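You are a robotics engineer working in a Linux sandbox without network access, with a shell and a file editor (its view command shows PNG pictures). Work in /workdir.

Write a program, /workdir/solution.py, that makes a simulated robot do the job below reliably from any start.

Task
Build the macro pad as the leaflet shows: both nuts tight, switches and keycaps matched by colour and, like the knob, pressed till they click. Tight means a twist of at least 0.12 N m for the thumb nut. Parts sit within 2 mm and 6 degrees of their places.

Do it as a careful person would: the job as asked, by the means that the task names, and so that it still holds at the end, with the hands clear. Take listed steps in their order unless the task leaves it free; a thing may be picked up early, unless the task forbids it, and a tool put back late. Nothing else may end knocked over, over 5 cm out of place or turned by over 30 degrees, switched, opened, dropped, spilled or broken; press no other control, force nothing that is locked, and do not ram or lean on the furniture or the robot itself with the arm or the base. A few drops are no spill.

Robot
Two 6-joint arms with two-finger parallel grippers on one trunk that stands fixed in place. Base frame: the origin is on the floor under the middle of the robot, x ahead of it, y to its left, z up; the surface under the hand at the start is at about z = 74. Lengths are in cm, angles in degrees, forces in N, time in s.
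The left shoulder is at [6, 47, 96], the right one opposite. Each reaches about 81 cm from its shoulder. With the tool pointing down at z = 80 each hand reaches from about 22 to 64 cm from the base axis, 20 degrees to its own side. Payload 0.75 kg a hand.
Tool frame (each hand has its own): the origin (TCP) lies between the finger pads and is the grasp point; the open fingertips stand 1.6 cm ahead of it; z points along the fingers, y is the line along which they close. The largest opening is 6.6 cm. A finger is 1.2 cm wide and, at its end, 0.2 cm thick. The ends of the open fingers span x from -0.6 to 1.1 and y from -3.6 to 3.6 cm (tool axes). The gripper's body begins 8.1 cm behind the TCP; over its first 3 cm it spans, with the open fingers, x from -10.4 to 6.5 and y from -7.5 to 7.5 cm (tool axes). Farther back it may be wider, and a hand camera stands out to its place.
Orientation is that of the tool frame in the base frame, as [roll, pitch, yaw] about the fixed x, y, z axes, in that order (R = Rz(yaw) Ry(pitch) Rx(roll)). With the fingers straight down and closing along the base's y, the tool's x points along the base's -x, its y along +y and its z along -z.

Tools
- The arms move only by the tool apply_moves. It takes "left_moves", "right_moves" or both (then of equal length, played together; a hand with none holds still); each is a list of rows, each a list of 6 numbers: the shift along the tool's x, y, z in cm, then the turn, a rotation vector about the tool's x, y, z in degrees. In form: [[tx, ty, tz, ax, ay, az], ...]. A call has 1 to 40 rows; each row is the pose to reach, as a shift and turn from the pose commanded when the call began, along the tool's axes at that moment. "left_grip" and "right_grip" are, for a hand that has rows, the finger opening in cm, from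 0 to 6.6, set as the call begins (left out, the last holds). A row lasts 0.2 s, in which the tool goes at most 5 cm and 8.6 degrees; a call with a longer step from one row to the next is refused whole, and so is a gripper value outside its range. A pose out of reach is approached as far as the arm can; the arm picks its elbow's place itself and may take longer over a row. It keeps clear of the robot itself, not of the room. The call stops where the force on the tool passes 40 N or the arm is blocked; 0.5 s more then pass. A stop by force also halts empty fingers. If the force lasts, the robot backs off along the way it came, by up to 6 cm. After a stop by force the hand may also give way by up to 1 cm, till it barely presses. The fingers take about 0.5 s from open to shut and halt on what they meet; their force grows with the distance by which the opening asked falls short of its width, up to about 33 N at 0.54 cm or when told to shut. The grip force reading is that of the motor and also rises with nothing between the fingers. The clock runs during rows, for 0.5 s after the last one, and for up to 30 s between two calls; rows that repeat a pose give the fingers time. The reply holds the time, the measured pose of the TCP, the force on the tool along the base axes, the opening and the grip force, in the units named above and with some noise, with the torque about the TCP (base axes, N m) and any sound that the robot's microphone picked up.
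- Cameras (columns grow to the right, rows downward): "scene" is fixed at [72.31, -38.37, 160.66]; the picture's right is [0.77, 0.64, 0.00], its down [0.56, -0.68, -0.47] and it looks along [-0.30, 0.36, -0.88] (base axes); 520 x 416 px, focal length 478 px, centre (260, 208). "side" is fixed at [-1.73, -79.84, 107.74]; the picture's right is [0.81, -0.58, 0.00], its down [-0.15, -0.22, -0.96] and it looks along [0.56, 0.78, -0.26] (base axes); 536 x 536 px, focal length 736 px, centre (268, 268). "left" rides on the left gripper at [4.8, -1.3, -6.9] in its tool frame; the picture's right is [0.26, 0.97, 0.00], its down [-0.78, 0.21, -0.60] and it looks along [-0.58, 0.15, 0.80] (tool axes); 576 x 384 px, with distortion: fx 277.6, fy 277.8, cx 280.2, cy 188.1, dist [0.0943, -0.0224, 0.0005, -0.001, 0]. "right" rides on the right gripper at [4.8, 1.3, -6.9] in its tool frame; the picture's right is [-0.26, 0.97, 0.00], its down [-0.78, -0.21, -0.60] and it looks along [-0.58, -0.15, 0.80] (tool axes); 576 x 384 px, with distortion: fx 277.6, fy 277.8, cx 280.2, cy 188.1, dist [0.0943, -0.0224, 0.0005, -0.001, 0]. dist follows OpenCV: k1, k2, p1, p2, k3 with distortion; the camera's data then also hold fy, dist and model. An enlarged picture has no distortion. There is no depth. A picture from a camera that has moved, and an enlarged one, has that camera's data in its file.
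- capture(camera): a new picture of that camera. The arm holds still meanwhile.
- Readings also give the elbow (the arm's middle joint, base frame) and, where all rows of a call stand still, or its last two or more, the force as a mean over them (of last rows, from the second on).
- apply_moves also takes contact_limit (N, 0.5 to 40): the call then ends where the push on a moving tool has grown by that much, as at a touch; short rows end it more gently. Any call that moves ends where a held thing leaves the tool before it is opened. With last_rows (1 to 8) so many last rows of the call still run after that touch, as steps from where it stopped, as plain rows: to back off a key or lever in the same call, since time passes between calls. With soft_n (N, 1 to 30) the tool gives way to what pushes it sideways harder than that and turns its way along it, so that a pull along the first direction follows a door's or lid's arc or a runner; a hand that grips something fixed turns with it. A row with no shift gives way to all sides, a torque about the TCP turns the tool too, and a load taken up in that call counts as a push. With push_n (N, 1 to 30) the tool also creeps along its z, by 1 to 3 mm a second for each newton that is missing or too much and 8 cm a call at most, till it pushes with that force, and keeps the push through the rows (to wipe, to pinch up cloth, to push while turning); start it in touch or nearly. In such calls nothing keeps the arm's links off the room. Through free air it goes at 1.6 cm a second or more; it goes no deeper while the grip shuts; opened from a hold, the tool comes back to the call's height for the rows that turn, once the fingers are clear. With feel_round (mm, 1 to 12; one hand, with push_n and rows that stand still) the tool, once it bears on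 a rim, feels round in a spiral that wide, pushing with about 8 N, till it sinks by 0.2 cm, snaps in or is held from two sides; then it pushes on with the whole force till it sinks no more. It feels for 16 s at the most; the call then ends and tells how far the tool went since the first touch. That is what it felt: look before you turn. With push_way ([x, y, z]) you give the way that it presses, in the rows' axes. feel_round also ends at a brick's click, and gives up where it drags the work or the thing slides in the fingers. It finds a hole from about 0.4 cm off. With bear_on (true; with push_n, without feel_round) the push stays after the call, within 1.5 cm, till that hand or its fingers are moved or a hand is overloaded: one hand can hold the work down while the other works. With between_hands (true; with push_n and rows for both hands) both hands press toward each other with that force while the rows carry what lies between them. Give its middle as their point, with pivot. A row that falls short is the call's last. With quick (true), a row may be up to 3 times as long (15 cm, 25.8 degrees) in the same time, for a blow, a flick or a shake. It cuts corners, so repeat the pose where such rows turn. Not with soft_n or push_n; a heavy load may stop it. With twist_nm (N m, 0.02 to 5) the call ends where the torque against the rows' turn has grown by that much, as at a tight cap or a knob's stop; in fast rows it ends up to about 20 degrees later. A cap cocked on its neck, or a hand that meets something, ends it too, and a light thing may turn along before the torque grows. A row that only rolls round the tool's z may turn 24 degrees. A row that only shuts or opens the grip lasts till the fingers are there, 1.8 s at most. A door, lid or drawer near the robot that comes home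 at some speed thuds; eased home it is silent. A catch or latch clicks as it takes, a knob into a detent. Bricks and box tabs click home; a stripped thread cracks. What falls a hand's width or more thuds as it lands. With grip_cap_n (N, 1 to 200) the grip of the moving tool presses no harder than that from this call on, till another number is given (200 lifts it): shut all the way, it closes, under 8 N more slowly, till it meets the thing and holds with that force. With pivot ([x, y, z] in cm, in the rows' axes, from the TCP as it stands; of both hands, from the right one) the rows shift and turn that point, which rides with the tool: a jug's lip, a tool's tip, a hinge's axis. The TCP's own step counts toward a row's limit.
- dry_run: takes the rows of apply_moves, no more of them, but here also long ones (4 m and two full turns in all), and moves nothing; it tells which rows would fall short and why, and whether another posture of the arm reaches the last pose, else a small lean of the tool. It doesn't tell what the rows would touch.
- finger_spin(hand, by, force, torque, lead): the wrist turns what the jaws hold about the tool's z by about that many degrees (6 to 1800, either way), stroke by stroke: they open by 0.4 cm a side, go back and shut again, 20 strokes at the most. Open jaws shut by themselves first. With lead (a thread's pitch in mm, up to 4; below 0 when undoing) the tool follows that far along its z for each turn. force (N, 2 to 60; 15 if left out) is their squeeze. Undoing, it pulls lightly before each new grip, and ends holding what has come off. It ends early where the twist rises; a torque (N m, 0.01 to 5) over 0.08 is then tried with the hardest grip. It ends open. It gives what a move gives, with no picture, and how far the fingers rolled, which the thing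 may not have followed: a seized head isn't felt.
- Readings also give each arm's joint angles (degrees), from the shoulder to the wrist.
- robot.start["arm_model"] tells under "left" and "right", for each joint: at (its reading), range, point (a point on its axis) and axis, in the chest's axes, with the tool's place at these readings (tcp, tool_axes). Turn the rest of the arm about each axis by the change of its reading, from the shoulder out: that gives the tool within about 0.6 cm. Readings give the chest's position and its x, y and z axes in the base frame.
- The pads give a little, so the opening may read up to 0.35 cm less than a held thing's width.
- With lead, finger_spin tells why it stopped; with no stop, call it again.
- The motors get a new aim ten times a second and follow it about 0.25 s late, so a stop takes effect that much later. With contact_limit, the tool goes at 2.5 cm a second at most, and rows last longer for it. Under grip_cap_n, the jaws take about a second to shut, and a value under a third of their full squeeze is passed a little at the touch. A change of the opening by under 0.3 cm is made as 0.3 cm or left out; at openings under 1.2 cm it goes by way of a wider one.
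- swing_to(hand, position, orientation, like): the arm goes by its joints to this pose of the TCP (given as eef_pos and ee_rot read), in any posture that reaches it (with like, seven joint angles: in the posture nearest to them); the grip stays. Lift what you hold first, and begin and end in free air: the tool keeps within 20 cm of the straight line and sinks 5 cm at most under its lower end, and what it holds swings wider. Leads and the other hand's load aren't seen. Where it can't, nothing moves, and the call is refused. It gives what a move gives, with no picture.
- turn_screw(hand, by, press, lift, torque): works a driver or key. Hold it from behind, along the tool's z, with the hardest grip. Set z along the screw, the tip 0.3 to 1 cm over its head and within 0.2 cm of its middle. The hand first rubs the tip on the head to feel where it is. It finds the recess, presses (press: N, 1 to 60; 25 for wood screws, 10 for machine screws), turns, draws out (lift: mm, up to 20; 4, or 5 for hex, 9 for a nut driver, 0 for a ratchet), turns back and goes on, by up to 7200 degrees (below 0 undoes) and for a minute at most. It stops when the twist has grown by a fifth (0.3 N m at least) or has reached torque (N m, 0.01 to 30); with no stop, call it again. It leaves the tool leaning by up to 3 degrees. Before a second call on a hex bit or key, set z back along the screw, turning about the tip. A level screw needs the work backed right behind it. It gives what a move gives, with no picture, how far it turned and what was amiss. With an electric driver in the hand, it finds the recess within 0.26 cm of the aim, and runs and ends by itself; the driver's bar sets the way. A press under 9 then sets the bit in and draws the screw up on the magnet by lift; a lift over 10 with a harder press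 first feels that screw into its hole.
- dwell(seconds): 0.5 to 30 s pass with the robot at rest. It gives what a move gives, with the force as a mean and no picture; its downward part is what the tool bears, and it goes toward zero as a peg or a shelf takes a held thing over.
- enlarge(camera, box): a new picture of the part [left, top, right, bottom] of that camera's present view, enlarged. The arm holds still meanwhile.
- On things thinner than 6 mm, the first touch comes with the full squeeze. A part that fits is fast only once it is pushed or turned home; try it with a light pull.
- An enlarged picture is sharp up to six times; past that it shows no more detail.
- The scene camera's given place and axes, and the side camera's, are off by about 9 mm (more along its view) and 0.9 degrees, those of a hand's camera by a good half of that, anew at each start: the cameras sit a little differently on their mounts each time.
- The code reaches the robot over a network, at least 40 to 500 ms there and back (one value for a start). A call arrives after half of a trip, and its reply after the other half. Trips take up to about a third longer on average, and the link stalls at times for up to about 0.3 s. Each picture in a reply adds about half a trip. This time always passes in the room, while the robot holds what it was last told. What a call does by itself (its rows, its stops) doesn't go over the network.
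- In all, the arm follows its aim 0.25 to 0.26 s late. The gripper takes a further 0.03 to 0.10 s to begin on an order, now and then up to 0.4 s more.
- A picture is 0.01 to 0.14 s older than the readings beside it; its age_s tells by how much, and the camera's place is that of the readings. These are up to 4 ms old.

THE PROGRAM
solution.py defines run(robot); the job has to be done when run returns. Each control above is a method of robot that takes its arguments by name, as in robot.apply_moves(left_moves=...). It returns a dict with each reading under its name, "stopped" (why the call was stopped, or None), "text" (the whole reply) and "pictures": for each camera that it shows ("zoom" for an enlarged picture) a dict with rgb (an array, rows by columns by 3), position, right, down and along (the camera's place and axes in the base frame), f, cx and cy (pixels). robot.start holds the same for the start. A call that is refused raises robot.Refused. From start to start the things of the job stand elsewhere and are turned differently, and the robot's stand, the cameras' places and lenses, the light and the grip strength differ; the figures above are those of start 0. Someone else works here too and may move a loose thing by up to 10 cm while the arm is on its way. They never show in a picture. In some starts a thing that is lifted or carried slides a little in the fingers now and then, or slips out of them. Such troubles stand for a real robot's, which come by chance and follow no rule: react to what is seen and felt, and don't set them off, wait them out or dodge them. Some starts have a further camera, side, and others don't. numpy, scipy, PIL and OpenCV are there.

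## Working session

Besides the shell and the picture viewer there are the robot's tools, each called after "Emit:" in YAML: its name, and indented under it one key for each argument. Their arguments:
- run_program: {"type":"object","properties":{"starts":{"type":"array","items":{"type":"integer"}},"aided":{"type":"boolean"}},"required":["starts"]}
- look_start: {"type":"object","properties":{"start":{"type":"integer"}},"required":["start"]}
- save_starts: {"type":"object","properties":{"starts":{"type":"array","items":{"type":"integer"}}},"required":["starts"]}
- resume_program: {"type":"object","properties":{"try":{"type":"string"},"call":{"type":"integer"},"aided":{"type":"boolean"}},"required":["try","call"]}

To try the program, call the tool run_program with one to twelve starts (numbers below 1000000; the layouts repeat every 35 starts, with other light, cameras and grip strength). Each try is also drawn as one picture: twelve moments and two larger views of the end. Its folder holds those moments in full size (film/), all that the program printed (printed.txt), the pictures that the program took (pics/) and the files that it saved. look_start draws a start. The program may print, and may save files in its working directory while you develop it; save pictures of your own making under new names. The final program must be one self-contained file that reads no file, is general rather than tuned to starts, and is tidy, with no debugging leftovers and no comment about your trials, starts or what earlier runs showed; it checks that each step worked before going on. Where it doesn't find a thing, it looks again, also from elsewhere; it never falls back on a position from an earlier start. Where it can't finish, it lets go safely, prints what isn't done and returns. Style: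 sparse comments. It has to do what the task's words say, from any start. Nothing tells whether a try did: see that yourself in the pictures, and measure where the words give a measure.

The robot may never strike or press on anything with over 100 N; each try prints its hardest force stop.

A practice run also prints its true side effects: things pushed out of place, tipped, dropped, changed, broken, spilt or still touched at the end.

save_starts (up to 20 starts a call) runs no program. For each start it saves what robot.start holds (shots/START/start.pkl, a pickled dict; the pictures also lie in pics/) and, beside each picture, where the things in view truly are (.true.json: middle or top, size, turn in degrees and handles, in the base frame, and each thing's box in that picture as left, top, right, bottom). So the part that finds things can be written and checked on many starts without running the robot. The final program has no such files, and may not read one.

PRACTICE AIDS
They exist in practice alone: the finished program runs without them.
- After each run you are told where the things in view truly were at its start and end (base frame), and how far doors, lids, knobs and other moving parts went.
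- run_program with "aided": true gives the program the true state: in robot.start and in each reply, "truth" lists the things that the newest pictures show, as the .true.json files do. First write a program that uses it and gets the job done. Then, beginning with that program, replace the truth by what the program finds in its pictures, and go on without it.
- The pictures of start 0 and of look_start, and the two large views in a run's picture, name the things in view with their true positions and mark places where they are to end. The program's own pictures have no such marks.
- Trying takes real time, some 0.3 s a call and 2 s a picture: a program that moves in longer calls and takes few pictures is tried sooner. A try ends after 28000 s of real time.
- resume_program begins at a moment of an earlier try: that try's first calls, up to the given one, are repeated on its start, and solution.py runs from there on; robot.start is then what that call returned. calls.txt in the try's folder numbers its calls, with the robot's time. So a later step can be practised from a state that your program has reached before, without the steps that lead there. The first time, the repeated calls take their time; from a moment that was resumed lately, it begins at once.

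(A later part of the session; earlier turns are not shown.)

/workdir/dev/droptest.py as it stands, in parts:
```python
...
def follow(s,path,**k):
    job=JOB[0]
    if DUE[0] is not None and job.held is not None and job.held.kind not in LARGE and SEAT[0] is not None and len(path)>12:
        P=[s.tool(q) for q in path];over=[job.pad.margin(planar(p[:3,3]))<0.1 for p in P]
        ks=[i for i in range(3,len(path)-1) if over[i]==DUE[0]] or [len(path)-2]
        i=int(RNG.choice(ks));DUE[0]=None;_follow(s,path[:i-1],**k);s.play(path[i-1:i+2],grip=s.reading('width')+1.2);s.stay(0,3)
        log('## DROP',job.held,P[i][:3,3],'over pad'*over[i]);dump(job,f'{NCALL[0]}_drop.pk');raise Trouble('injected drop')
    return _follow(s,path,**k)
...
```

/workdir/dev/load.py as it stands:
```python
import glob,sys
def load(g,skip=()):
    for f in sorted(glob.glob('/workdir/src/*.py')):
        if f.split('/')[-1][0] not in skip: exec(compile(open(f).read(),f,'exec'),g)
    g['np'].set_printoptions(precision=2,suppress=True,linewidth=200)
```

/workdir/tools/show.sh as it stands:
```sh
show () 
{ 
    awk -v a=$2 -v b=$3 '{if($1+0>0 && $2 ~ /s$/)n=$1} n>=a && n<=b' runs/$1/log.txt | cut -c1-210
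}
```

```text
truly, at the end (base frame, cm): macro pad case middle [34.5, 9.0, 75.6], turned 146.0 degrees; circuit board middle [34.4, 8.7, 76.5], turned 146.0 degrees; switch plate middle [34.5, 9.0, 76.0], turned 146.0 degrees; thumb nut middle [39.8, 5.4, 77.3], turned 102.0 degrees; thumb nut middle [34.4, 7.2, 76.8], turned -139.0 degrees; pad switch middle [34.7, -8.9, 74.8], turned 128.0 degrees; pad switch middle [32.2, 12.5, 76.6], turned -124.0 degrees; pad switch middle [37.7, -17.2, 74.8], turned 18.0 degrees; pad switch middle [32.6, 8.4, 76.6], turned -124.0 degrees; pad switch middle [42.3, -11.6, 74.8], turned -68.0 degrees; pad switch middle [30.0, 2.9, 74.8], turned -120.0 degrees; pad keycap middle [38.6, 0.3, 74.6], turned -102.0 degrees; pad keycap middle [32.6, 8.4, 77.5], turned -34.0 degrees; pad keycap middle [50.4, -18.9, 74.6], turned -101.0 degrees; pad keycap middle [36.9, 5.4, 77.5], turned 146.0 degrees; pad keycap middle [26.3, -0.2, 74.6], turned 143.0 degrees
nut: can't multiply sequence by non-int of type 'numpy.bool' [227]
the orange switch: stopped in row 4 (left hand): the force on the tool passed its limit at 40 N (the readings [375]
the orange switch: stopped in row 2 (left hand): the force on the tool passed its limit at 43 N (the readings [443]
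the orange switch: stopped in row 4 (left hand): the force on the tool passed its limit at 40 N (the readings [505]
the orange switch: stopped in row 2 (left hand): the force on the tool passed its limit at 40 N (the readings [593]
the orange switch: the orange switch lies askew in the fingers [623]
the orange switch: stopped in row 2 (left hand): the force on the tool passed its limit at 46 N (the readings [687]
the orange switch: stopped in row 2 (left hand): the force on the tool passed its limit at 49 N (the readings [763]
the orange switch: the pad is not where it was [823]
FAILED the orange switch [823]
the red switch: can't multiply sequence by non-int of type 'numpy.bool' [870]
the pink switch: can't multiply sequence by non-int of type 'numpy.bool' [973]
the yellow cap: can't multiply sequence by non-int of type 'numpy.bool' [1052]
the orange cap: can't multiply sequence by non-int of type 'numpy.bool' [1156]
the orange cap: the orange cap does not enter its place [1287]
the red cap: can't multiply sequence by non-int of type 'numpy.bool' [1373]
the knob: can't multiply sequence by non-int of type 'numpy.bool' [1475]
end cpu 91 real 3366 [1553]

start 131: the program ran to its end; ended at 2876 s after 1619 calls; force stops 4, the hardest at 65 N; side effects: none; picture: runs/040_start131/film.png
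truly, at the start (base frame, cm): macro pad case middle [54.4, 10.3, 75.6], turned 117.0 degrees; circuit board middle [37.2, 30.9, 75.5], turned -160.0 degrees; switch plate middle [54.5, 30.6, 75.5], turned -92.0 degrees; thumb nut middle [36.2, 10.2, 74.5], turned -164.0 degrees; thumb nut middle [35.1, 14.4, 74.5], turned 139.0 degrees; pad switch middle [37.5, 2.6, 74.8], turned 108.0 degrees; pad switch middle [37.2, -1.6, 74.8], turned -125.0 degrees; pad switch middle [29.5, -2.6, 74.8], turned -18.0 degrees; pad switch middle [36.6, -13.4, 74.8], turned -129.0 degrees; pad switch middle [42.5, -2.3, 74.8], turned -98.0 degrees; pad switch middle [59.8, -4.8, 74.8], turned 78.0 degrees; pad switch middle [44.4, -7.0, 74.8], turned -125.0 degrees; pad keycap middle [44.2, 4.1, 74.6], turned -75.0 degrees; pad keycap middle [45.7, -11.4, 74.6], turned -83.0 degrees; pad keycap middle [50.5, -12.0, 74.6], turned -124.0 degrees; pad keycap middle [52.9, -27.2, 74.6], turned -84.0 degrees
truly, at the end (base frame, cm): macro pad case middle [42.4, 15.6, 75.6], turned 129.0 degrees; circuit board middle [42.1, 15.5, 76.5], turned 129.0 degrees; switch plate middle [42.4, 15.6, 76.0], turned 129.0 degrees; thumb nut middle [46.5, 10.7, 77.3], turned -160.0 degrees; thumb nut middle [35.1, 14.4, 74.5], turned 139.0 degrees; pad switch middle [37.2, 0.9, 74.8], turned 103.0 degrees; pad switch middle [43.6, 11.6, 76.6], turned -141.0 degrees; pad switch middle [41.1, 19.6, 76.6], turned -50.0 degrees; pad switch middle [36.6, -13.4, 74.8], turned -129.0 degrees; pad switch middle [40.4, 11.1, 74.7], turned 94.0 degrees; pad switch middle [59.8, -4.8, 74.8], turned 78.0 degrees; pad switch middle [42.0, 13.6, 76.6], turned -141.0 degrees; pad keycap middle [44.3,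 4.0, 74.6], turned -75.0 degrees; pad keycap middle [31.5, 5.0, 74.8], turned -23.0 degrees; pad keycap middle [50.5, -12.0, 74.6], turned -124.0 degrees; pad keycap middle [43.6, 11.6, 77.5], turned -51.0 degrees
the yellow switch: can't multiply sequence by non-int of type 'numpy.bool' [253]
the yellow switch: the fingers do not get down beside the part [335]
the yellow switch: the switch cannot be got hold of [494]
the yellow switch: stopped in row 2 (left hand): the force on the tool passed its limit at 44 N (the readings [544]
the yellow switch: the switch cannot be got hold of [619]
the yellow switch: the switch cannot be got hold of [703]
the yellow switch: the fingers do not get down beside the part [760]
the yellow switch: stopped in row 2 (left hand): the force on the tool passed its limit at 43 N (the readings [776]
FAILED the yellow switch [776]
the orange switch: can't multiply sequence by non-int of type 'numpy.bool' [813]
the red switch: can't multiply sequence by non-int of type 'numpy.bool' [880]
the pink switch: can't multiply sequence by non-int of type 'numpy.bool' [981]
the pink switch: the fingers do not get down beside the part [1082]
the pink switch: stopped in row 2 (left hand): the force on the tool passed its limit at 65 N (the readings [1118]
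the yellow cap: can't multiply sequence by non-int of type 'numpy.bool' [1247]
the red cap: can't multiply sequence by non-int of type 'numpy.bool' [1396]
the red cap: stopped in row 2 (left hand): the force on the tool passed its limit at 41 N (the readings [1447]
the knob: can't multiply sequence by non-int of type 'numpy.bool' [1535]
end cpu 512 real 3324 [1619]

start 132: the program ran to its end; ended at 2611 s after 1574 calls; force stops 1, the hardest at 46 N; side effects: none; picture: runs/040_start132/film.png
truly, at the start (base frame, cm): macro pad case middle [49.3, 4.9, 75.6], turned 123.0 degrees; circuit board middle [33.5, 4.4, 76.0], turned 122.0 degrees; switch plate middle [45.2, 25.4, 75.5], turned -89.0 degrees; thumb nut middle [34.3, 1.2, 74.5], turned -130.0 degrees; thumb nut middle [32.5, -5.5, 74.5], turned -60.0 degrees; pad switch middle [38.8, -6.3, 74.8], turned -99.0 degrees; pad switch middle [37.2, -19.5, 74.8], turned 48.0 degrees; pad switch middle [32.1, -20.5, 74.8], turned 99.0 degrees; pad switch middle [24.2, -22.5, 74.8], turned 174.0 degrees; pad switch middle [48.2, -10.7, 74.8], turned -117.0 degrees; pad switch middle [32.2, -11.7, 74.8], turned 157.0 degrees; pad switch middle [33.8, -15.3, 74.8], turned -171.0 degrees; pad keycap middle [44.6, -6.7, 74.6], turned 28.0 degrees; pad keycap middle [42.1, -12.6, 74.6], turned -78.0 degrees; pad keycap middle [45.2, -18.6, 74.6], turned -129.0 degrees; pad keycap middle [51.8, -26.3, 74.6], turned -111.0 degrees
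truly, at the end (base frame, cm): macro pad case middle [36.9, 9.6, 75.6], turned 148.0 degrees; circuit board middle [36.7, 9.4, 76.5], turned 148.0 degrees; switch plate middle [36.8, 9.6, 76.0], turned 149.0 degrees; thumb nut middle [42.3, 6.3, 77.3], turned 59.0 degrees; thumb nut middle [36.8, -2.7, 74.5], turned 28.0 degrees; pad switch middle [38.8, -6.3, 74.8], turned -99.0 degrees; pad switch middle [39.3, 6.2, 76.6], turned 59.0 degrees; pad switch middle [34.3, 13.0, 76.6], turned 149.0 degrees; pad switch middle [24.2, -22.5, 74.8], turned 174.0 degrees; pad switch middle [34.9, 8.9, 76.6], turned -121.0 degrees; pad switch middle [32.2, -11.7, 74.8], turned 157.0 degrees; pad switch middle [37.1, 7.6, 76.6], turned -122.0 degrees; pad keycap middle [44.6, -6.7, 74.6], turned 28.0 degrees; pad keycap middle [34.9, 8.9, 77.5], turned -122.0 degrees; pad keycap middle [45.2, -18.6, 74.6], turned -129.0 degrees; pad keycap middle [39.3, 6.2, 77.5], turned -122.0 degrees
nut: can't multiply sequence by non-int of type 'numpy.bool' [258]
the orange switch: can't multiply sequence by non-int of type 'numpy.bool' [424]
the red switch: can't multiply sequence by non-int of type 'numpy.bool' [510]
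the pink switch: can't multiply sequence by non-int of type 'numpy.bool' [606]
the yellow cap: can't multiply sequence by non-int of type 'numpy.bool' [694]
the red cap: can't multiply sequence by non-int of type 'numpy.bool' [867]
the knob: can't multiply sequence by non-int of type 'numpy.bool' [939]
the knob: the fingers do not get down beside the part [1058]
the knob: the fingers do not get down beside the part [1071]
the knob: stopped in row 2 (left hand): the force on the tool passed its limit at 46 N (the readings [1118]
the knob: the knob cannot be got hold of [1254]
the knob: the fingers do not get down beside the part [1325]
the knob: the knob cannot be got hold of [1447]
the knob: the knob cannot be got hold of [1568]
FAILED the knob [1568]
end cpu 239 real 2657 [1574]

start 134: the program ran to its end; ended at 3487 s after 1893 calls; force stops 1, the hardest at 47 N; side effects: pad knob on the floor; picture: runs/040_start134/film.png
truly, at the start (base frame, cm): macro pad case middle [44.3, 18.6, 75.6], turned -174.0 degrees; circuit board middle [37.9, 37.1, 76.0], turned -29.0 degrees; switch plate middle [55.1, 36.4, 75.5], turned -75.0 degrees; thumb nut middle [47.4, 6.7, 74.5], turned -101.0 degrees; thumb nut middle [43.4, 5.7, 74.5], turned 103.0 degrees; pad switch middle [51.8, 10.6, 74.8], turned 109.0 degrees; pad switch middle [42.0, -3.1, 74.8], turned -146.0 degrees; pad switch middle [35.2, 1.4, 74.8], turned 172.0 degrees; pad switch middle [27.2, -5.8, 74.8], turned -170.0 degrees; pad switch middle [46.1, 2.0, 74.8], turned -122.0 degrees; pad switch middle [42.4, -7.0, 74.8], turned -36.0 degrees; pad switch middle [42.1, -14.1, 74.8], turned -68.0 degrees; pad keycap middle [54.1, 2.6, 74.6], turned -139.0 degrees;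 pad keycap middle [58.3, 9.5, 74.6], turned -86.0 degrees; pad keycap middle [45.8, -16.5, 74.6], turned 21.0 degrees; pad keycap middle [52.5, -20.2, 74.6], turned 54.0 degrees
truly, at the end (base frame, cm): macro pad case middle [44.3, 18.6, 75.6], turned -174.0 degrees; circuit board middle [44.3, 18.4, 76.5], turned -174.0 degrees; switch plate middle [44.4, 18.6, 76.0], turned -174.0 degrees; thumb nut middle [50.7, 19.3, 77.3], turned -81.0 degrees; thumb nut middle [43.5, 5.5, 74.5], turned 103.0 degrees; pad switch middle [51.8, 10.6, 74.8], turned 109.0 degrees; pad switch middle [48.4, 17.4, 76.6], turned 6.0 degrees; pad switch middle [40.3, 19.8, 76.6], turned -84.0 degrees; pad switch middle [27.2, -5.8, 74.8], turned -170.0 degrees; pad switch middle [42.0, 7.4, 74.7], turned 161.0 degrees; pad switch middle [42.4, -7.0, 74.8], turned -36.0 degrees; pad switch middle [45.8, 17.2, 76.6], turned 6.0 degrees; pad keycap middle [54.1, 2.6, 74.6], turned -139.0 degrees; pad keycap middle [44.0, 14.0, 74.6], turned -158.0 degrees; pad keycap middle [45.8, -16.5, 74.6], turned 21.0 degrees; pad keycap middle [48.4, 17.4, 77.5], turned -174.0 degrees
nut: can't multiply sequence by non-int of type 'numpy.bool' [162]
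the yellow switch: can't multiply sequence by non-int of type 'numpy.bool' [234]
the yellow switch: the switch cannot be got hold of [390]
the yellow switch: the fingers do not get down beside the part [581]
the yellow switch: the switch cannot be got hold of [731]
the yellow switch: stopped in row 2 (left hand): the force on the tool passed its limit at 47 N (the readings [780]
the yellow switch: the switch cannot be got hold of [948]
the yellow switch: the switch cannot be got hold of [1055]
the yellow switch: the switch cannot be got hold of [1171]
FAILED the yellow switch [1171]
the orange switch: can't multiply sequence by non-int of type 'numpy.bool' [1208]
the red switch: can't multiply sequence by non-int of type 'numpy.bool' [1303]
the pink switch: can't multiply sequence by non-int of type 'numpy.bool' [1410]
the yellow cap: can't multiply sequence by non-int of type 'numpy.bool' [1499]
the orange cap: can't multiply sequence by non-int of type 'numpy.bool' [1547]
the red cap: can't multiply sequence by non-int of type 'numpy.bool' [1688]
the knob: can't multiply sequence by non-int of type 'numpy.bool' [1844]
the knob: no way to take the knob [1851]
the knob: no way to take the knob [1857]
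the knob: no way to take the knob [1863]
the knob: no way to take the knob [1869]
the knob: no way to take the knob [1875]
the knob: no way to take the knob [1881]
the knob: no way to take the knob [1887]
FAILED the knob [1887]
end cpu 690 real 3969 [1893]

start 135: the program ran to its end; ended at 3631 s after 1491 calls; force stops 0; side effects: none; picture: runs/040_start135/film.png
truly, at the start (base frame, cm): macro pad case middle [49.0, 23.7, 75.6], turned -105.0 degrees; circuit board middle [36.5, 15.0, 75.3], turned -46.0 degrees; switch plate middle [48.9, 45.5, 75.5], turned -94.0 degrees; thumb nut middle [30.8, 32.1, 74.5], turned -31.0 degrees; thumb nut middle [32.8, 25.2, 74.5], turned 179.0 degrees; pad switch middle [24.5, 17.6, 74.8], turned 67.0 degrees; pad switch middle [22.5, 11.6, 74.8], turned 27.0 degrees; pad switch middle [51.6, -2.1, 74.8], turned -51.0 degrees; pad switch middle [28.7, 1.5, 74.8], turned -108.0 degrees; pad switch middle [45.4, 8.7, 74.8], turned -94.0 degrees; pad switch middle [45.3, 12.5, 74.8], turned -109.0 degrees; pad switch middle [43.8, -1.4, 74.8], turned 159.0 degrees; pad keycap middle [41.6, 5.1, 74.6], turned -75.0 degrees; pad keycap middle [46.6, 4.6, 74.6], turned -64.0 degrees; pad keycap middle [36.1, -5.5, 74.6], turned 179.0 degrees; pad keycap middle [38.6, -11.7, 74.6], turned -130.0 degrees
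truly, at the end (base frame, cm): macro pad case middle [49.0, 23.7, 75.6], turned -105.0 degrees; circuit board middle [49.3, 23.5, 76.5], turned -105.0 degrees; switch plate middle [49.0, 23.7, 76.0], turned -105.0 degrees; thumb nut middle [50.7, 29.8, 77.3], turned -21.0 degrees; thumb nut middle [32.8, 25.2, 74.5], turned 179.0 degrees; pad switch middle [24.5, 17.6, 74.8], turned 67.0 degrees; pad switch middle [51.5, 27.0, 76.6], turned -16.0 degrees; pad switch middle [40.9, 7.6, 74.7], turned -68.0 degrees; pad switch middle [28.7, 1.5, 74.8], turned -108.0 degrees; pad switch middle [50.2, 22.0, 76.6], turned 165.0 degrees; pad switch middle [45.2, 12.5, 74.8], turned -109.0 degrees; pad switch middle [50.9, 24.5, 76.6], turned 75.0 degrees; pad keycap middle [42.7, 4.2, 74.6], turned -54.0 degrees; pad keycap middle [50.2, 22.0, 77.5], turned 165.0 degrees; pad keycap middle [36.1, -5.5, 74.6], turned 179.0 degrees; pad keycap middle [45.5, 19.8, 77.1], turned -88.0 degrees
the yellow switch: can't multiply sequence by non-int of type 'numpy.bool' [170]
the orange switch: can't multiply sequence by non-int of type 'numpy.bool' [274]
the red switch: can't multiply sequence by non-int of type 'numpy.bool' [361]
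the pink switch: can't multiply sequence by non-int of type 'numpy.bool' [463]
the pink switch: the switch cannot be got hold of [522]
the pink switch: the switch cannot be got hold of [570]
the pink switch: the switch cannot be got hold of [618]
the pink switch: the switch cannot be got hold of [666]
the pink switch: the switch cannot be got hold of [714]
the pink switch: the switch cannot be got hold of [762]
the pink switch: the switch cannot be got hold of [810]
FAILED the pink switch [810]
the yellow cap: can't multiply sequence by non-int of type 'numpy.bool' [821]
the orange cap: can't multiply sequence by non-int of type 'numpy.bool' [896]
the red cap: can't multiply sequence by non-int of type 'numpy.bool' [1011]
the red cap: the cap is not to be found [1101]
the red cap: the cap is not to be found [1177]
the red cap: no way to take the red cap [1248]
the red cap: no way to take the red cap [1255]
the red cap: no way to take the red cap [1261]
the red cap: no way to take the red cap [1267]
the red cap: the cap is not to be found [1350]
FAILED the red cap [1350]
the knob: can't multiply sequence by non-int of type 'numpy.bool' [1386]
end cpu 303 real 3381 [1491]

start 136: the program ran to its end; ended at 4952 s after 1901 calls; force stops 5, the hardest at 50 N; side effects: none; picture: runs/040_start136/film.png
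truly, at the start (base frame, cm): macro pad case middle [51.3, 15.2, 75.6], turned -85.0 degrees; circuit board middle [36.8, 10.0, 75.3], turned 111.0 degrees; switch plate middle [51.5, 35.3, 75.5], turned -79.0 degrees; thumb nut middle [34.8, 23.1, 74.5], turned 18.0 degrees; thumb nut middle [30.3, 9.5, 74.5], turned 12.0 degrees; pad switch middle [39.9, -2.6, 74.8], turned 10.0 degrees; pad switch middle [31.4, -4.1, 74.8], turned 62.0 degrees; pad switch middle [38.8, -8.5, 74.8], turned -148.0 degrees; pad switch middle [35.8, -13.8, 74.8], turned 178.0 degrees; pad switch middle [37.4, 1.3, 74.8], turned 70.0 degrees; pad switch middle [33.6, 0.7, 74.8], turned -8.0 degrees; pad switch middle [43.3, -5.7, 74.8], turned -115.0 degrees; pad keycap middle [50.0, -1.0, 74.6], turned -81.0 degrees; pad keycap middle [49.5, -4.5, 74.6], turned -83.0 degrees; pad keycap middle [47.0, -14.8, 74.6], turned -80.0 degrees; pad keycap middle [35.7, -18.3, 74.6], turned 4.0 degrees
truly, at the end (base frame, cm): macro pad case middle [49.1, 16.1, 75.6], turned -114.0 degrees; circuit board middle [49.3, 16.0, 76.5], turned -114.0 degrees; switch plate middle [49.0, 16.2, 76.0], turned -114.0 degrees; thumb nut middle [34.8, 23.1, 74.5], turned 18.0 degrees; thumb nut middle [51.6, 22.0, 77.3], turned 52.0 degrees; pad switch middle [39.9, -2.6, 74.8], turned 10.0 degrees; pad switch middle [47.8, 18.0, 76.8], turned -82.0 degrees; pad switch middle [45.5, 10.7, 77.1], turned -26.0 degrees; pad switch middle [35.8, -13.8, 74.8], turned 178.0 degrees; pad switch middle [43.1, 5.0, 74.7], turned 110.0 degrees; pad switch middle [33.6, 0.7, 74.8], turned -8.0 degrees; pad switch middle [51.0, 16.7, 76.6], turned 156.0 degrees; pad keycap middle [50.0, -1.0, 74.6], turned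 -81.0 degrees; pad keycap middle [49.5, -4.5, 74.6], turned -83.0 degrees; pad keycap middle [47.0, -14.8, 74.6], turned -80.0 degrees; pad keycap middle [35.7, -18.3, 74.6], turned 4.0 degrees
the yellow switch: can't multiply sequence by non-int of type 'numpy.bool' [195]
the yellow switch: stopped in row 2 (left hand): the force on the tool passed its limit at 43 N (the readings [228]
the yellow switch: the fingers do not get down beside the part [292]
the yellow switch: the switch cannot be got hold of [412]
the yellow switch: stopped in row 2 (left hand): the force on the tool passed its limit at 50 N (the readings [479]
the yellow switch: stopped in row 2 (left hand): the force on the tool passed its limit at 40 N (the readings [508]
the yellow switch: stopped in row 2 (left hand): the force on the tool passed its limit at 45 N (the readings [575]
the yellow switch: the fingers do not get down beside the part [602]
FAILED the yellow switch [602]
the orange switch: can't multiply sequence by non-int of type 'numpy.bool' [636]
the red switch: can't multiply sequence by non-int of type 'numpy.bool' [705]
the red switch: the switch cannot be got hold of [822]
the red switch: stopped in row 2 (left hand): the force on the tool passed its limit at 40 N (the readings [902]
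the red switch: the switch cannot be got hold of [1004]
the red switch: the switch cannot be got hold of [1139]
the red switch: the switch cannot be got hold of [1267]
the red switch: the switch cannot be got hold of [1403]
the red switch: the switch cannot be got hold of [1539]
FAILED the red switch [1539]
the pink switch: can't multiply sequence by non-int of type 'numpy.bool' [1569]
the pink switch: the switch cannot be got hold of [1704]
the pink switch: the switch cannot be got hold of [1843]
CAP [1901]
end cpu 1053 real 5011 [1901]

start 137: the program ran to its end; ended at 1886 s after 1059 calls; force stops 0; side effects: none; picture: runs/040_start137/film.png
truly, at the start (base frame, cm): macro pad case middle [44.9, 5.5, 75.6], turned 98.0 degrees; circuit board middle [33.8, 4.1, 75.3], turned -90.0 degrees; switch plate middle [51.2, 23.6, 75.5], turned -98.0 degrees; thumb nut middle [33.5, 13.2, 74.5], turned 139.0 degrees; thumb nut middle [43.1, -6.0, 74.5], turned 134.0 degrees; pad switch middle [46.4, -15.9, 74.8], turned -68.0 degrees; pad switch middle [28.3, -1.1, 74.8], turned -4.0 degrees; pad switch middle [38.3, -22.9, 74.8], turned -74.0 degrees; pad switch middle [44.6, -32.9, 74.8], turned 90.0 degrees; pad switch middle [33.9, -6.0, 74.8], turned -87.0 degrees; pad switch middle [50.1, -6.9, 74.8], turned 126.0 degrees; pad switch middle [40.6, -15.3, 74.8], turned -68.0 degrees; pad keycap middle [54.9, -0.6, 74.6], turned -94.0 degrees; pad keycap middle [50.3, -15.9, 74.6], turned -150.0 degrees; pad keycap middle [46.9, -19.9, 74.6], turned -114.0 degrees; pad keycap middle [38.4, -18.9, 74.6], turned 176.0 degrees
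truly, at the end (base frame, cm): macro pad case middle [40.6, 8.2, 75.6], turned 56.0 degrees; circuit board middle [40.3, 8.3, 76.5], turned 56.0 degrees; switch plate middle [40.6, 8.1, 76.0], turned 56.0 degrees; thumb nut middle [33.3, 11.7, 74.9], turned 168.0 degrees; thumb nut middle [37.0, 2.9, 77.3], turned 122.0 degrees; pad switch middle [46.4, -15.9, 74.8], turned -68.0 degrees; pad switch middle [37.1, 5.8, 76.6], turned -34.0 degrees; pad switch middle [44.1, 10.4, 76.6], turned -124.0 degrees; pad switch middle [44.6, -32.9, 74.8], turned 90.0 degrees; pad switch middle [40.0, 10.1, 76.6], turned 146.0 degrees; pad switch middle [50.1, -6.9, 74.8], turned 126.0 degrees; pad switch middle [38.5, 7.9, 76.6], turned -124.0 degrees; pad keycap middle [54.9, -0.6, 74.6], turned -94.0 degrees; pad keycap middle [40.0, 10.1, 77.5], turned 146.0 degrees; pad keycap middle [46.9, -19.9, 74.6], turned -114.0 degrees; pad keycap middle [37.1, 5.8, 77.5], turned 56.0 degrees
nut: can't multiply sequence by non-int of type 'numpy.bool' [236]
the yellow switch: can't multiply sequence by non-int of type 'numpy.bool' [382]
the pink switch: can't multiply sequence by non-int of type 'numpy.bool' [578]
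the orange cap: can't multiply sequence by non-int of type 'numpy.bool' [748]
the red cap: can't multiply sequence by non-int of type 'numpy.bool' [859]
the knob: can't multiply sequence by non-int of type 'numpy.bool' [949]
end cpu 65 real 1887 [1059]

start 138: the program ran to its end; ended at 4296 s after 1901 calls; force stops 2, the hardest at 48 N; side effects: none; picture: runs/040_start138/film.png
truly, at the start (base frame, cm): macro pad case middle [56.3, 11.0, 75.6], turned 77.0 degrees; circuit board middle [40.3, 41.2, 76.2], turned 149.0 degrees; switch plate middle [46.1, 30.8, 75.5], turned -123.0 degrees; thumb nut middle [46.7, 3.2, 74.5], turned -163.0 degrees; thumb nut middle [46.9, 14.6, 74.5], turned -123.0 degrees; pad switch middle [39.7, 1.4, 74.8], turned -119.0 degrees; pad switch middle [32.2, 3.7, 74.8], turned 166.0 degrees; pad switch middle [42.5, -10.9, 74.8], turned 12.0 degrees; pad switch middle [31.0, -15.5, 74.8], turned -61.0 degrees; pad switch middle [36.6, 10.1, 74.8], turned -86.0 degrees; pad switch middle [41.0, -3.3, 74.8], turned -105.0 degrees; pad switch middle [45.4, -3.4, 74.8], turned -104.0 degrees; pad keycap middle [43.9, 10.3, 74.6], turned -74.0 degrees; pad keycap middle [50.5, -11.1, 74.6], turned -40.0 degrees; pad keycap middle [57.2, -10.9, 74.6], turned -25.0 degrees; pad keycap middle [46.7, -28.8, 74.6], turned -158.0 degrees
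truly, at the end (base frame, cm): macro pad case middle [43.4, 15.6, 75.6], turned -21.0 degrees; circuit board middle [43.5, 15.8, 76.5], turned -22.0 degrees; switch plate middle [43.5, 15.5, 76.0], turned -22.0 degrees; thumb nut middle [37.5, 17.9, 77.3], turned 98.0 degrees; thumb nut middle [35.9, 24.9, 74.5], turned -114.0 degrees; pad switch middle [39.7, 1.4, 74.8], turned -119.0 degrees; pad switch middle [40.4, 18.4, 76.6], turned -111.0 degrees; pad switch middle [30.6, 6.5, 74.7], turned -58.0 degrees; pad switch middle [31.0, -15.5, 74.8], turned -61.0 degrees; pad switch middle [45.3, 16.5, 76.6], turned -21.0 degrees; pad switch middle [41.0, -3.3, 74.8], turned -105.0 degrees; pad switch middle [42.9, 17.5, 76.6], turned -112.0 degrees; pad keycap middle [36.4, 4.8, 74.6], turned -80.0 degrees; pad keycap middle [45.3, 16.5, 77.5], turned -21.0 degrees; pad keycap middle [57.2, -10.9, 74.6], turned -25.0 degrees; pad keycap middle [46.7, -28.8, 74.6], turned -158.0 degrees
the orange switch: can't multiply sequence by non-int of type 'numpy.bool' [350]
the pink switch: can't multiply sequence by non-int of type 'numpy.bool' [486]
the pink switch: the switch cannot be got hold of [594]
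the pink switch: the switch cannot be got hold of [748]
the pink switch: the switch cannot be got hold of [874]
the pink switch: the switch cannot be got hold of [996]
the pink switch: the switch cannot be got hold of [1115]
the pink switch: the switch cannot be got hold of [1278]
the pink switch: the switch cannot be got hold of [1387]
FAILED the pink switch [1387]
the yellow cap: can't multiply sequence by non-int of type 'numpy.bool' [1422]
the yellow cap: stopped in row 2 (left hand): the force on the tool passed its limit at 48 N (the readings [1450]
the yellow cap: stopped in row 2 (left hand): the force on the tool passed its limit at 40 N (the readings [1463]
the orange cap: can't multiply sequence by non-int of type 'numpy.bool' [1597]
the orange cap: the cap cannot be got hold of [1780]
CAP [1901]
end cpu 769 real 4475 [1901]

start 139: the program ran to its end; ended at 3984 s after 1801 calls; force stops 1, the hardest at 43 N; side effects: none; picture: runs/040_start139/film.png
truly, at the start (base frame, cm): macro pad case middle [55.8, 10.4, 75.6], turned 101.0 degrees; circuit board middle [37.6, 21.0, 75.3], turned 11.0 degrees; switch plate middle [58.2, 31.1, 75.5], turned -82.0 degrees; thumb nut middle [47.9, 9.3, 74.5], turned 150.0 degrees; thumb nut middle [44.4, -4.6, 74.5], turned -11.0 degrees; pad switch middle [42.7, 9.5, 74.8], turned 1.0 degrees; pad switch middle [37.6, 2.3, 74.8], turned -96.0 degrees; pad switch middle [36.4, -13.5, 74.8], turned 175.0 degrees; pad switch middle [27.5, -14.1, 74.8], turned -96.0 degrees; pad switch middle [44.0, 2.4, 74.8], turned -87.0 degrees; pad switch middle [43.5, -11.4, 74.8], turned -120.0 degrees; pad switch middle [37.4, -8.3, 74.8], turned -85.0 degrees; pad keycap middle [50.1,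 -5.0, 74.6], turned 142.0 degrees; pad keycap middle [52.3, -10.6, 74.6], turned -52.0 degrees; pad keycap middle [45.7, -18.2, 74.6], turned -81.0 degrees; pad keycap middle [59.6, -27.0, 74.6], turned -86.0 degrees
truly, at the end (base frame, cm): macro pad case middle [47.9, 14.0, 75.6], turned 50.0 degrees; circuit board middle [47.7, 14.1, 76.5], turned 50.0 degrees; switch plate middle [47.9, 13.9, 76.0], turned 50.0 degrees; thumb nut middle [43.8, 9.1, 77.3], turned 151.0 degrees; thumb nut middle [34.9, 3.6, 74.5], turned -165.0 degrees; pad switch middle [36.6, 7.5, 74.8], turned 37.0 degrees; pad switch middle [34.1, 23.2, 74.8], turned 112.0 degrees; pad switch middle [51.6, 15.9, 76.6], turned -129.0 degrees; pad switch middle [27.5, -14.1, 74.8], turned -96.0 degrees; pad switch middle [47.5, 15.9, 76.6], turned 50.0 degrees; pad switch middle [43.5, -11.4, 74.8], turned -120.0 degrees; pad switch middle [45.8, 13.9, 76.6], turned 140.0 degrees; pad keycap middle [50.1, -5.0, 74.6], turned 142.0 degrees; pad keycap middle [47.5, 15.9, 77.5], turned -39.0 degrees; pad keycap middle [45.7, -18.2, 74.6], turned -81.0 degrees; pad keycap middle [44.1, 11.9, 76.9], turned 140.0 degrees
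nut: can't multiply sequence by non-int of type 'numpy.bool' [287]
the yellow switch: can't multiply sequence by non-int of type 'numpy.bool' [329]
the orange switch: can't multiply sequence by non-int of type 'numpy.bool' [434]
the red switch: can't multiply sequence by non-int of type 'numpy.bool' [503]
the red switch: the switch cannot be got hold of [611]
the red switch: the switch cannot be got hold of [699]
the red switch: the switch cannot be got hold of [780]
the red switch: the switch cannot be got hold of [838]
the red switch: stopped in row 2 (left hand): the force on the tool passed its limit at 43 N (the readings [861]
the red switch: the switch cannot be got hold of [925]
the red switch: the switch cannot be got hold of [972]
FAILED the red switch [972]
the pink switch: can't multiply sequence by non-int of type 'numpy.bool' [1005]
the yellow cap: can't multiply sequence by non-int of type 'numpy.bool' [1091]
the red cap: the cap is not in its place [1292]
the red cap: the cap is not in its place [1460]
the red cap: the cap is not in its place [1508]
the red cap: the cap is not in its place [1569]
the knob: can't multiply sequence by non-int of type 'numpy.bool' [1685]
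end cpu 412 real 4002 [1801]
```

```bash
cd /workdir && sed -i "s/'over pad'\*over\[i\]/'over pad'*bool(over[i])/" dev/droptest.py; grep -h "== STEP" runs/040_*/log.txt | awk '{print $(NF-1)}' | sort | uniq -c; . tools/show.sh; show 040_start125 377 520 | grep -v "apply\|^ *fit\|^ *search" | head -120
```

```text
     15 False
    111 True
      4 n=NCALL[0];ok=job.persist(*a);log('==
!! the orange switch: can't multiply sequence by non-int of type 'numpy.bool'
Traceback (most recent call last):
  File "/workdir/src/j_build.py", line 227, in persist
    action(attempt > 0, *arguments)
    ~~~~~~^^^^^^^^^^^^^^^^^^^^^^^^^
  File "/workdir/src/j_build.py", line 175, in click
    self.offer(seat)
    ~~~~~~~~~~^^^^^^
  File "<string>", line 65, in g
  File "<string>", line 98, in offer
  File "/workdir/src/j_build.py", line 24, in offer
    self.travel(arm, next((above @ frame(p) for p in asides if self.usable(arm, above @ frame(p))), above))
    ~~~~~~~~~~~^^^^^^^^^^^^^^^^^^^^^^^^^^^^^^^^^^^^^^^^^^^^^^^^^^^^^^^^^^^^^^^^^^^^^^^^^^^^^^^^^^^^^^^^^^^^
  File "/workdir/src/f_move.py", line 66, in travel
    self.cross(arm, goal, grip)
    ~~~~~~~~~~^^^^^^^^^^^^^^^^^
  File "/workdir/src/f_move.py", line 91, in cross
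    check(arm.follow(up + across + down, grip=grip))
          ~~~~~~~~~~^^^^^^^^^^^^^^^^^^^^^^^^^^^^^^^
  File "solution.py", line 12, in follow
    log('## DROP',job.held,P[i][:3,3],'over pad'*over[i]);dump(job,f'{NCALL[0]}_drop.pk');raise Trouble('injected drop')
                                      ~~~~~~~~~~^~~~~~~~
TypeError: can't multiply sequence by non-int of type 'numpy.bool'

>> recover [562]
<< recover 
382 626s l enlar camera=left box=[132, 0, 433, 201] 
384 629s l enlar camera=left box=[158, 10, 403, 174] 
   INSPECT switch 0.5 [-0.01 -0.   -0.33 -0.25  1.47  0.05] 
   INSPECT stem 0.28 [ 0.01 -0.01  0.07  0.83  2.17 -0.04] 
>> locate switch orange [571]
>> survey  [571]
386 635s l enlar camera=left box=[184, 0, 376, 128] 
388 638s l enlar camera=left box=[184, 0, 376, 128] 
<< survey 
>> hunt switch orange  [578]
390 642s l enlar camera=left box=[115, 0, 443, 218] 
391 642s l enlar camera=left box=[237, 0, 460, 149] 
392 642s l enlar camera=left box=[176, 0, 383, 137] 
393 642s l enlar camera=left box=[125, 38, 317, 166] 
      stray orange switch 0.67 [32.9  1.5 74.8] tilt 118 wide
      stray orange switch 0.77 [45.28 17.23 76.35] tilt 169 wide
      stray orange switch 0.65 [48.58 16.68 75.94] tilt 159 wide
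      stray orange switch 0.42 [49.29 19.35 77.31] tilt 143 wide
      stray orange switch 0.74 [44.93 14.6  75.77] tilt 164 wide
      stray orange switch 0.74 [44.48 11.98 75.8 ] tilt 158 wide
      stray orange switch 0.49 [48.17 13.64 75.59] tilt 151 wide
      stray orange switch 0.69 [48.23 14.   75.58] tilt 161 wide
      stray orange switch 0.59 [44.08  9.09 74.91] tilt 159 wide
      stray orange switch 0.56 [47.08  9.05 76.48] tilt 158 wide
      stray orange switch 0.65 [46.94  9.28 77.23] tilt 164 wide
395 653s l enlar camera=left box=[208, 13, 352, 109] 
      stray orange switch 0.68 [45.43 17.13 75.6 ] tilt 158 
<< hunt 
<< locate orange switch
>> take orange switch way(left a270 l126 sl38 p0 o2.3 c28.1 [38. 16.]) [601]
397 659s l enlar camera=left box=[199, 34, 369, 147] 
      identify cap 0.47 169 [ 0.3   0.54  0.12 -3.69 -0.86 78.71] [-0.47 -0.39]
      stray orange switch 0.53 [45.89 17.73 74.93] tilt 136 
<< take False
>> locate switch orange [610]
<< locate orange switch
>> take orange switch way(left a90 l144 sl28 p0 o2.3 c38.2 [38. 16.]) [610]
400 671s l enlar camera=left box=[198, 37, 376, 156] 
      identify cap 0.59 188 [-0.08 -0.51  0.38 -1.66  1.36 79.78] [-0.54 -0.4 ]
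      stray orange switch 0.5 [46.02 17.42 74.85] tilt 144 
<< take False
>> locate switch orange [621]
>> survey  [621]
402 678s l enlar camera=left box=[184, 0, 376, 128] 
404 681s l enlar camera=left box=[184, 0, 376, 128] 
<< survey 
>> hunt switch orange  [630]
406 685s l enlar camera=left box=[114, 0, 443, 218] 
407 685s l enlar camera=left box=[236, 0, 459, 149] 
408 685s l enlar camera=left box=[175, 2, 382, 140] 
409 685s l enlar camera=left box=[124, 43, 316, 172] 
      stray orange switch 0.41 [41.12 26.28 74.7 ] tilt 11 wide
      stray orange switch 0.44 [54.21 28.59 74.91] tilt 157 wide
      stray orange switch 0.51 [45.18 18.7  76.93] tilt 145 wide
      stray orange switch 0.74 [45.36 17.23 76.03] tilt 172 wide
      stray orange switch 0.67 [48.57 16.69 75.99] tilt 159 wide
      stray orange switch 0.42 [49.23 19.35 77.45] tilt 144 wide
      stray orange switch 0.71 [44.95 14.61 75.82] tilt 172 wide
      stray orange switch 0.74 [44.49 11.99 75.84] tilt 156 wide
      stray orange switch 0.47 [48.17 13.64 75.54] tilt 153 wide
      stray orange switch 0.64 [48.17 14.03 75.75] tilt 163 wide
      stray orange switch 0.59 [44.11  9.11 74.91] tilt 160 wide
      stray orange switch 0.49 [46.71  4.97 78.21] tilt 141 wide
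      stray orange switch 0.67 [46.93  9.32 77.25] tilt 164 wide
411 697s l enlar camera=left box=[208, 15, 350, 109] 
      stray orange switch 0.65 [44.54 12.   75.57] tilt 157 
413 700s l enlar camera=left box=[210, 17, 352, 112] 
      stray orange switch 0.67 [45.44 17.13 75.48] tilt 154 
<< hunt 
<< locate orange switch
>> take orange switch way(left a270 l126 sl40 p0 o2.3 c29.1 [38. 16.]) [659]
415 706s l enlar camera=left box=[200, 30, 370, 143] 
      identify cap 0.51 177 [ 0.48  0.54  0.29 -0.45  0.2  80.04] [-0.51 -0.4 ]
      stray orange switch 0.47 [46.02 17.75 74.92] tilt 163 
<< take False
>> locate switch orange [664]
>> survey  [664]
417 713s l enlar camera=left box=[184, 0, 376, 128] 
419 716s l enlar camera=left box=[184, 0, 376, 128] 
<< survey 
>> hunt switch orange  [672]
421 720s l enlar camera=left box=[115, 0, 442, 218] 
422 720s l enlar camera=left box=[236, 0, 459, 149] 
423 720s l enlar camera=left box=[175, 0, 382, 137] 
424 720s l enlar camera=left box=[124, 37, 316, 165] 
      stray orange switch 0.79 [45.28 17.25 76.33] tilt 169 wide
      stray orange switch 0.65 [48.58 16.69 75.86] tilt 161 wide
      stray orange switch 0.43 [49.31 19.38 77.28] tilt 143 wide
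      stray orange switch 0.71 [44.93 14.63 75.8 ] tilt 165 wide
      stray orange switch 0.75 [44.49 12.   75.77] tilt 157 wide
      stray orange switch 0.5 [48.21 13.64 75.45] tilt 151 wide
      stray orange switch 0.68 [48.24 14.03 75.58] tilt 161 wide
      stray orange switch 0.61 [44.06  9.11 74.92] tilt 161 wide
      stray orange switch 0.52 [46.75  4.91 78.19] tilt 139 wide
```

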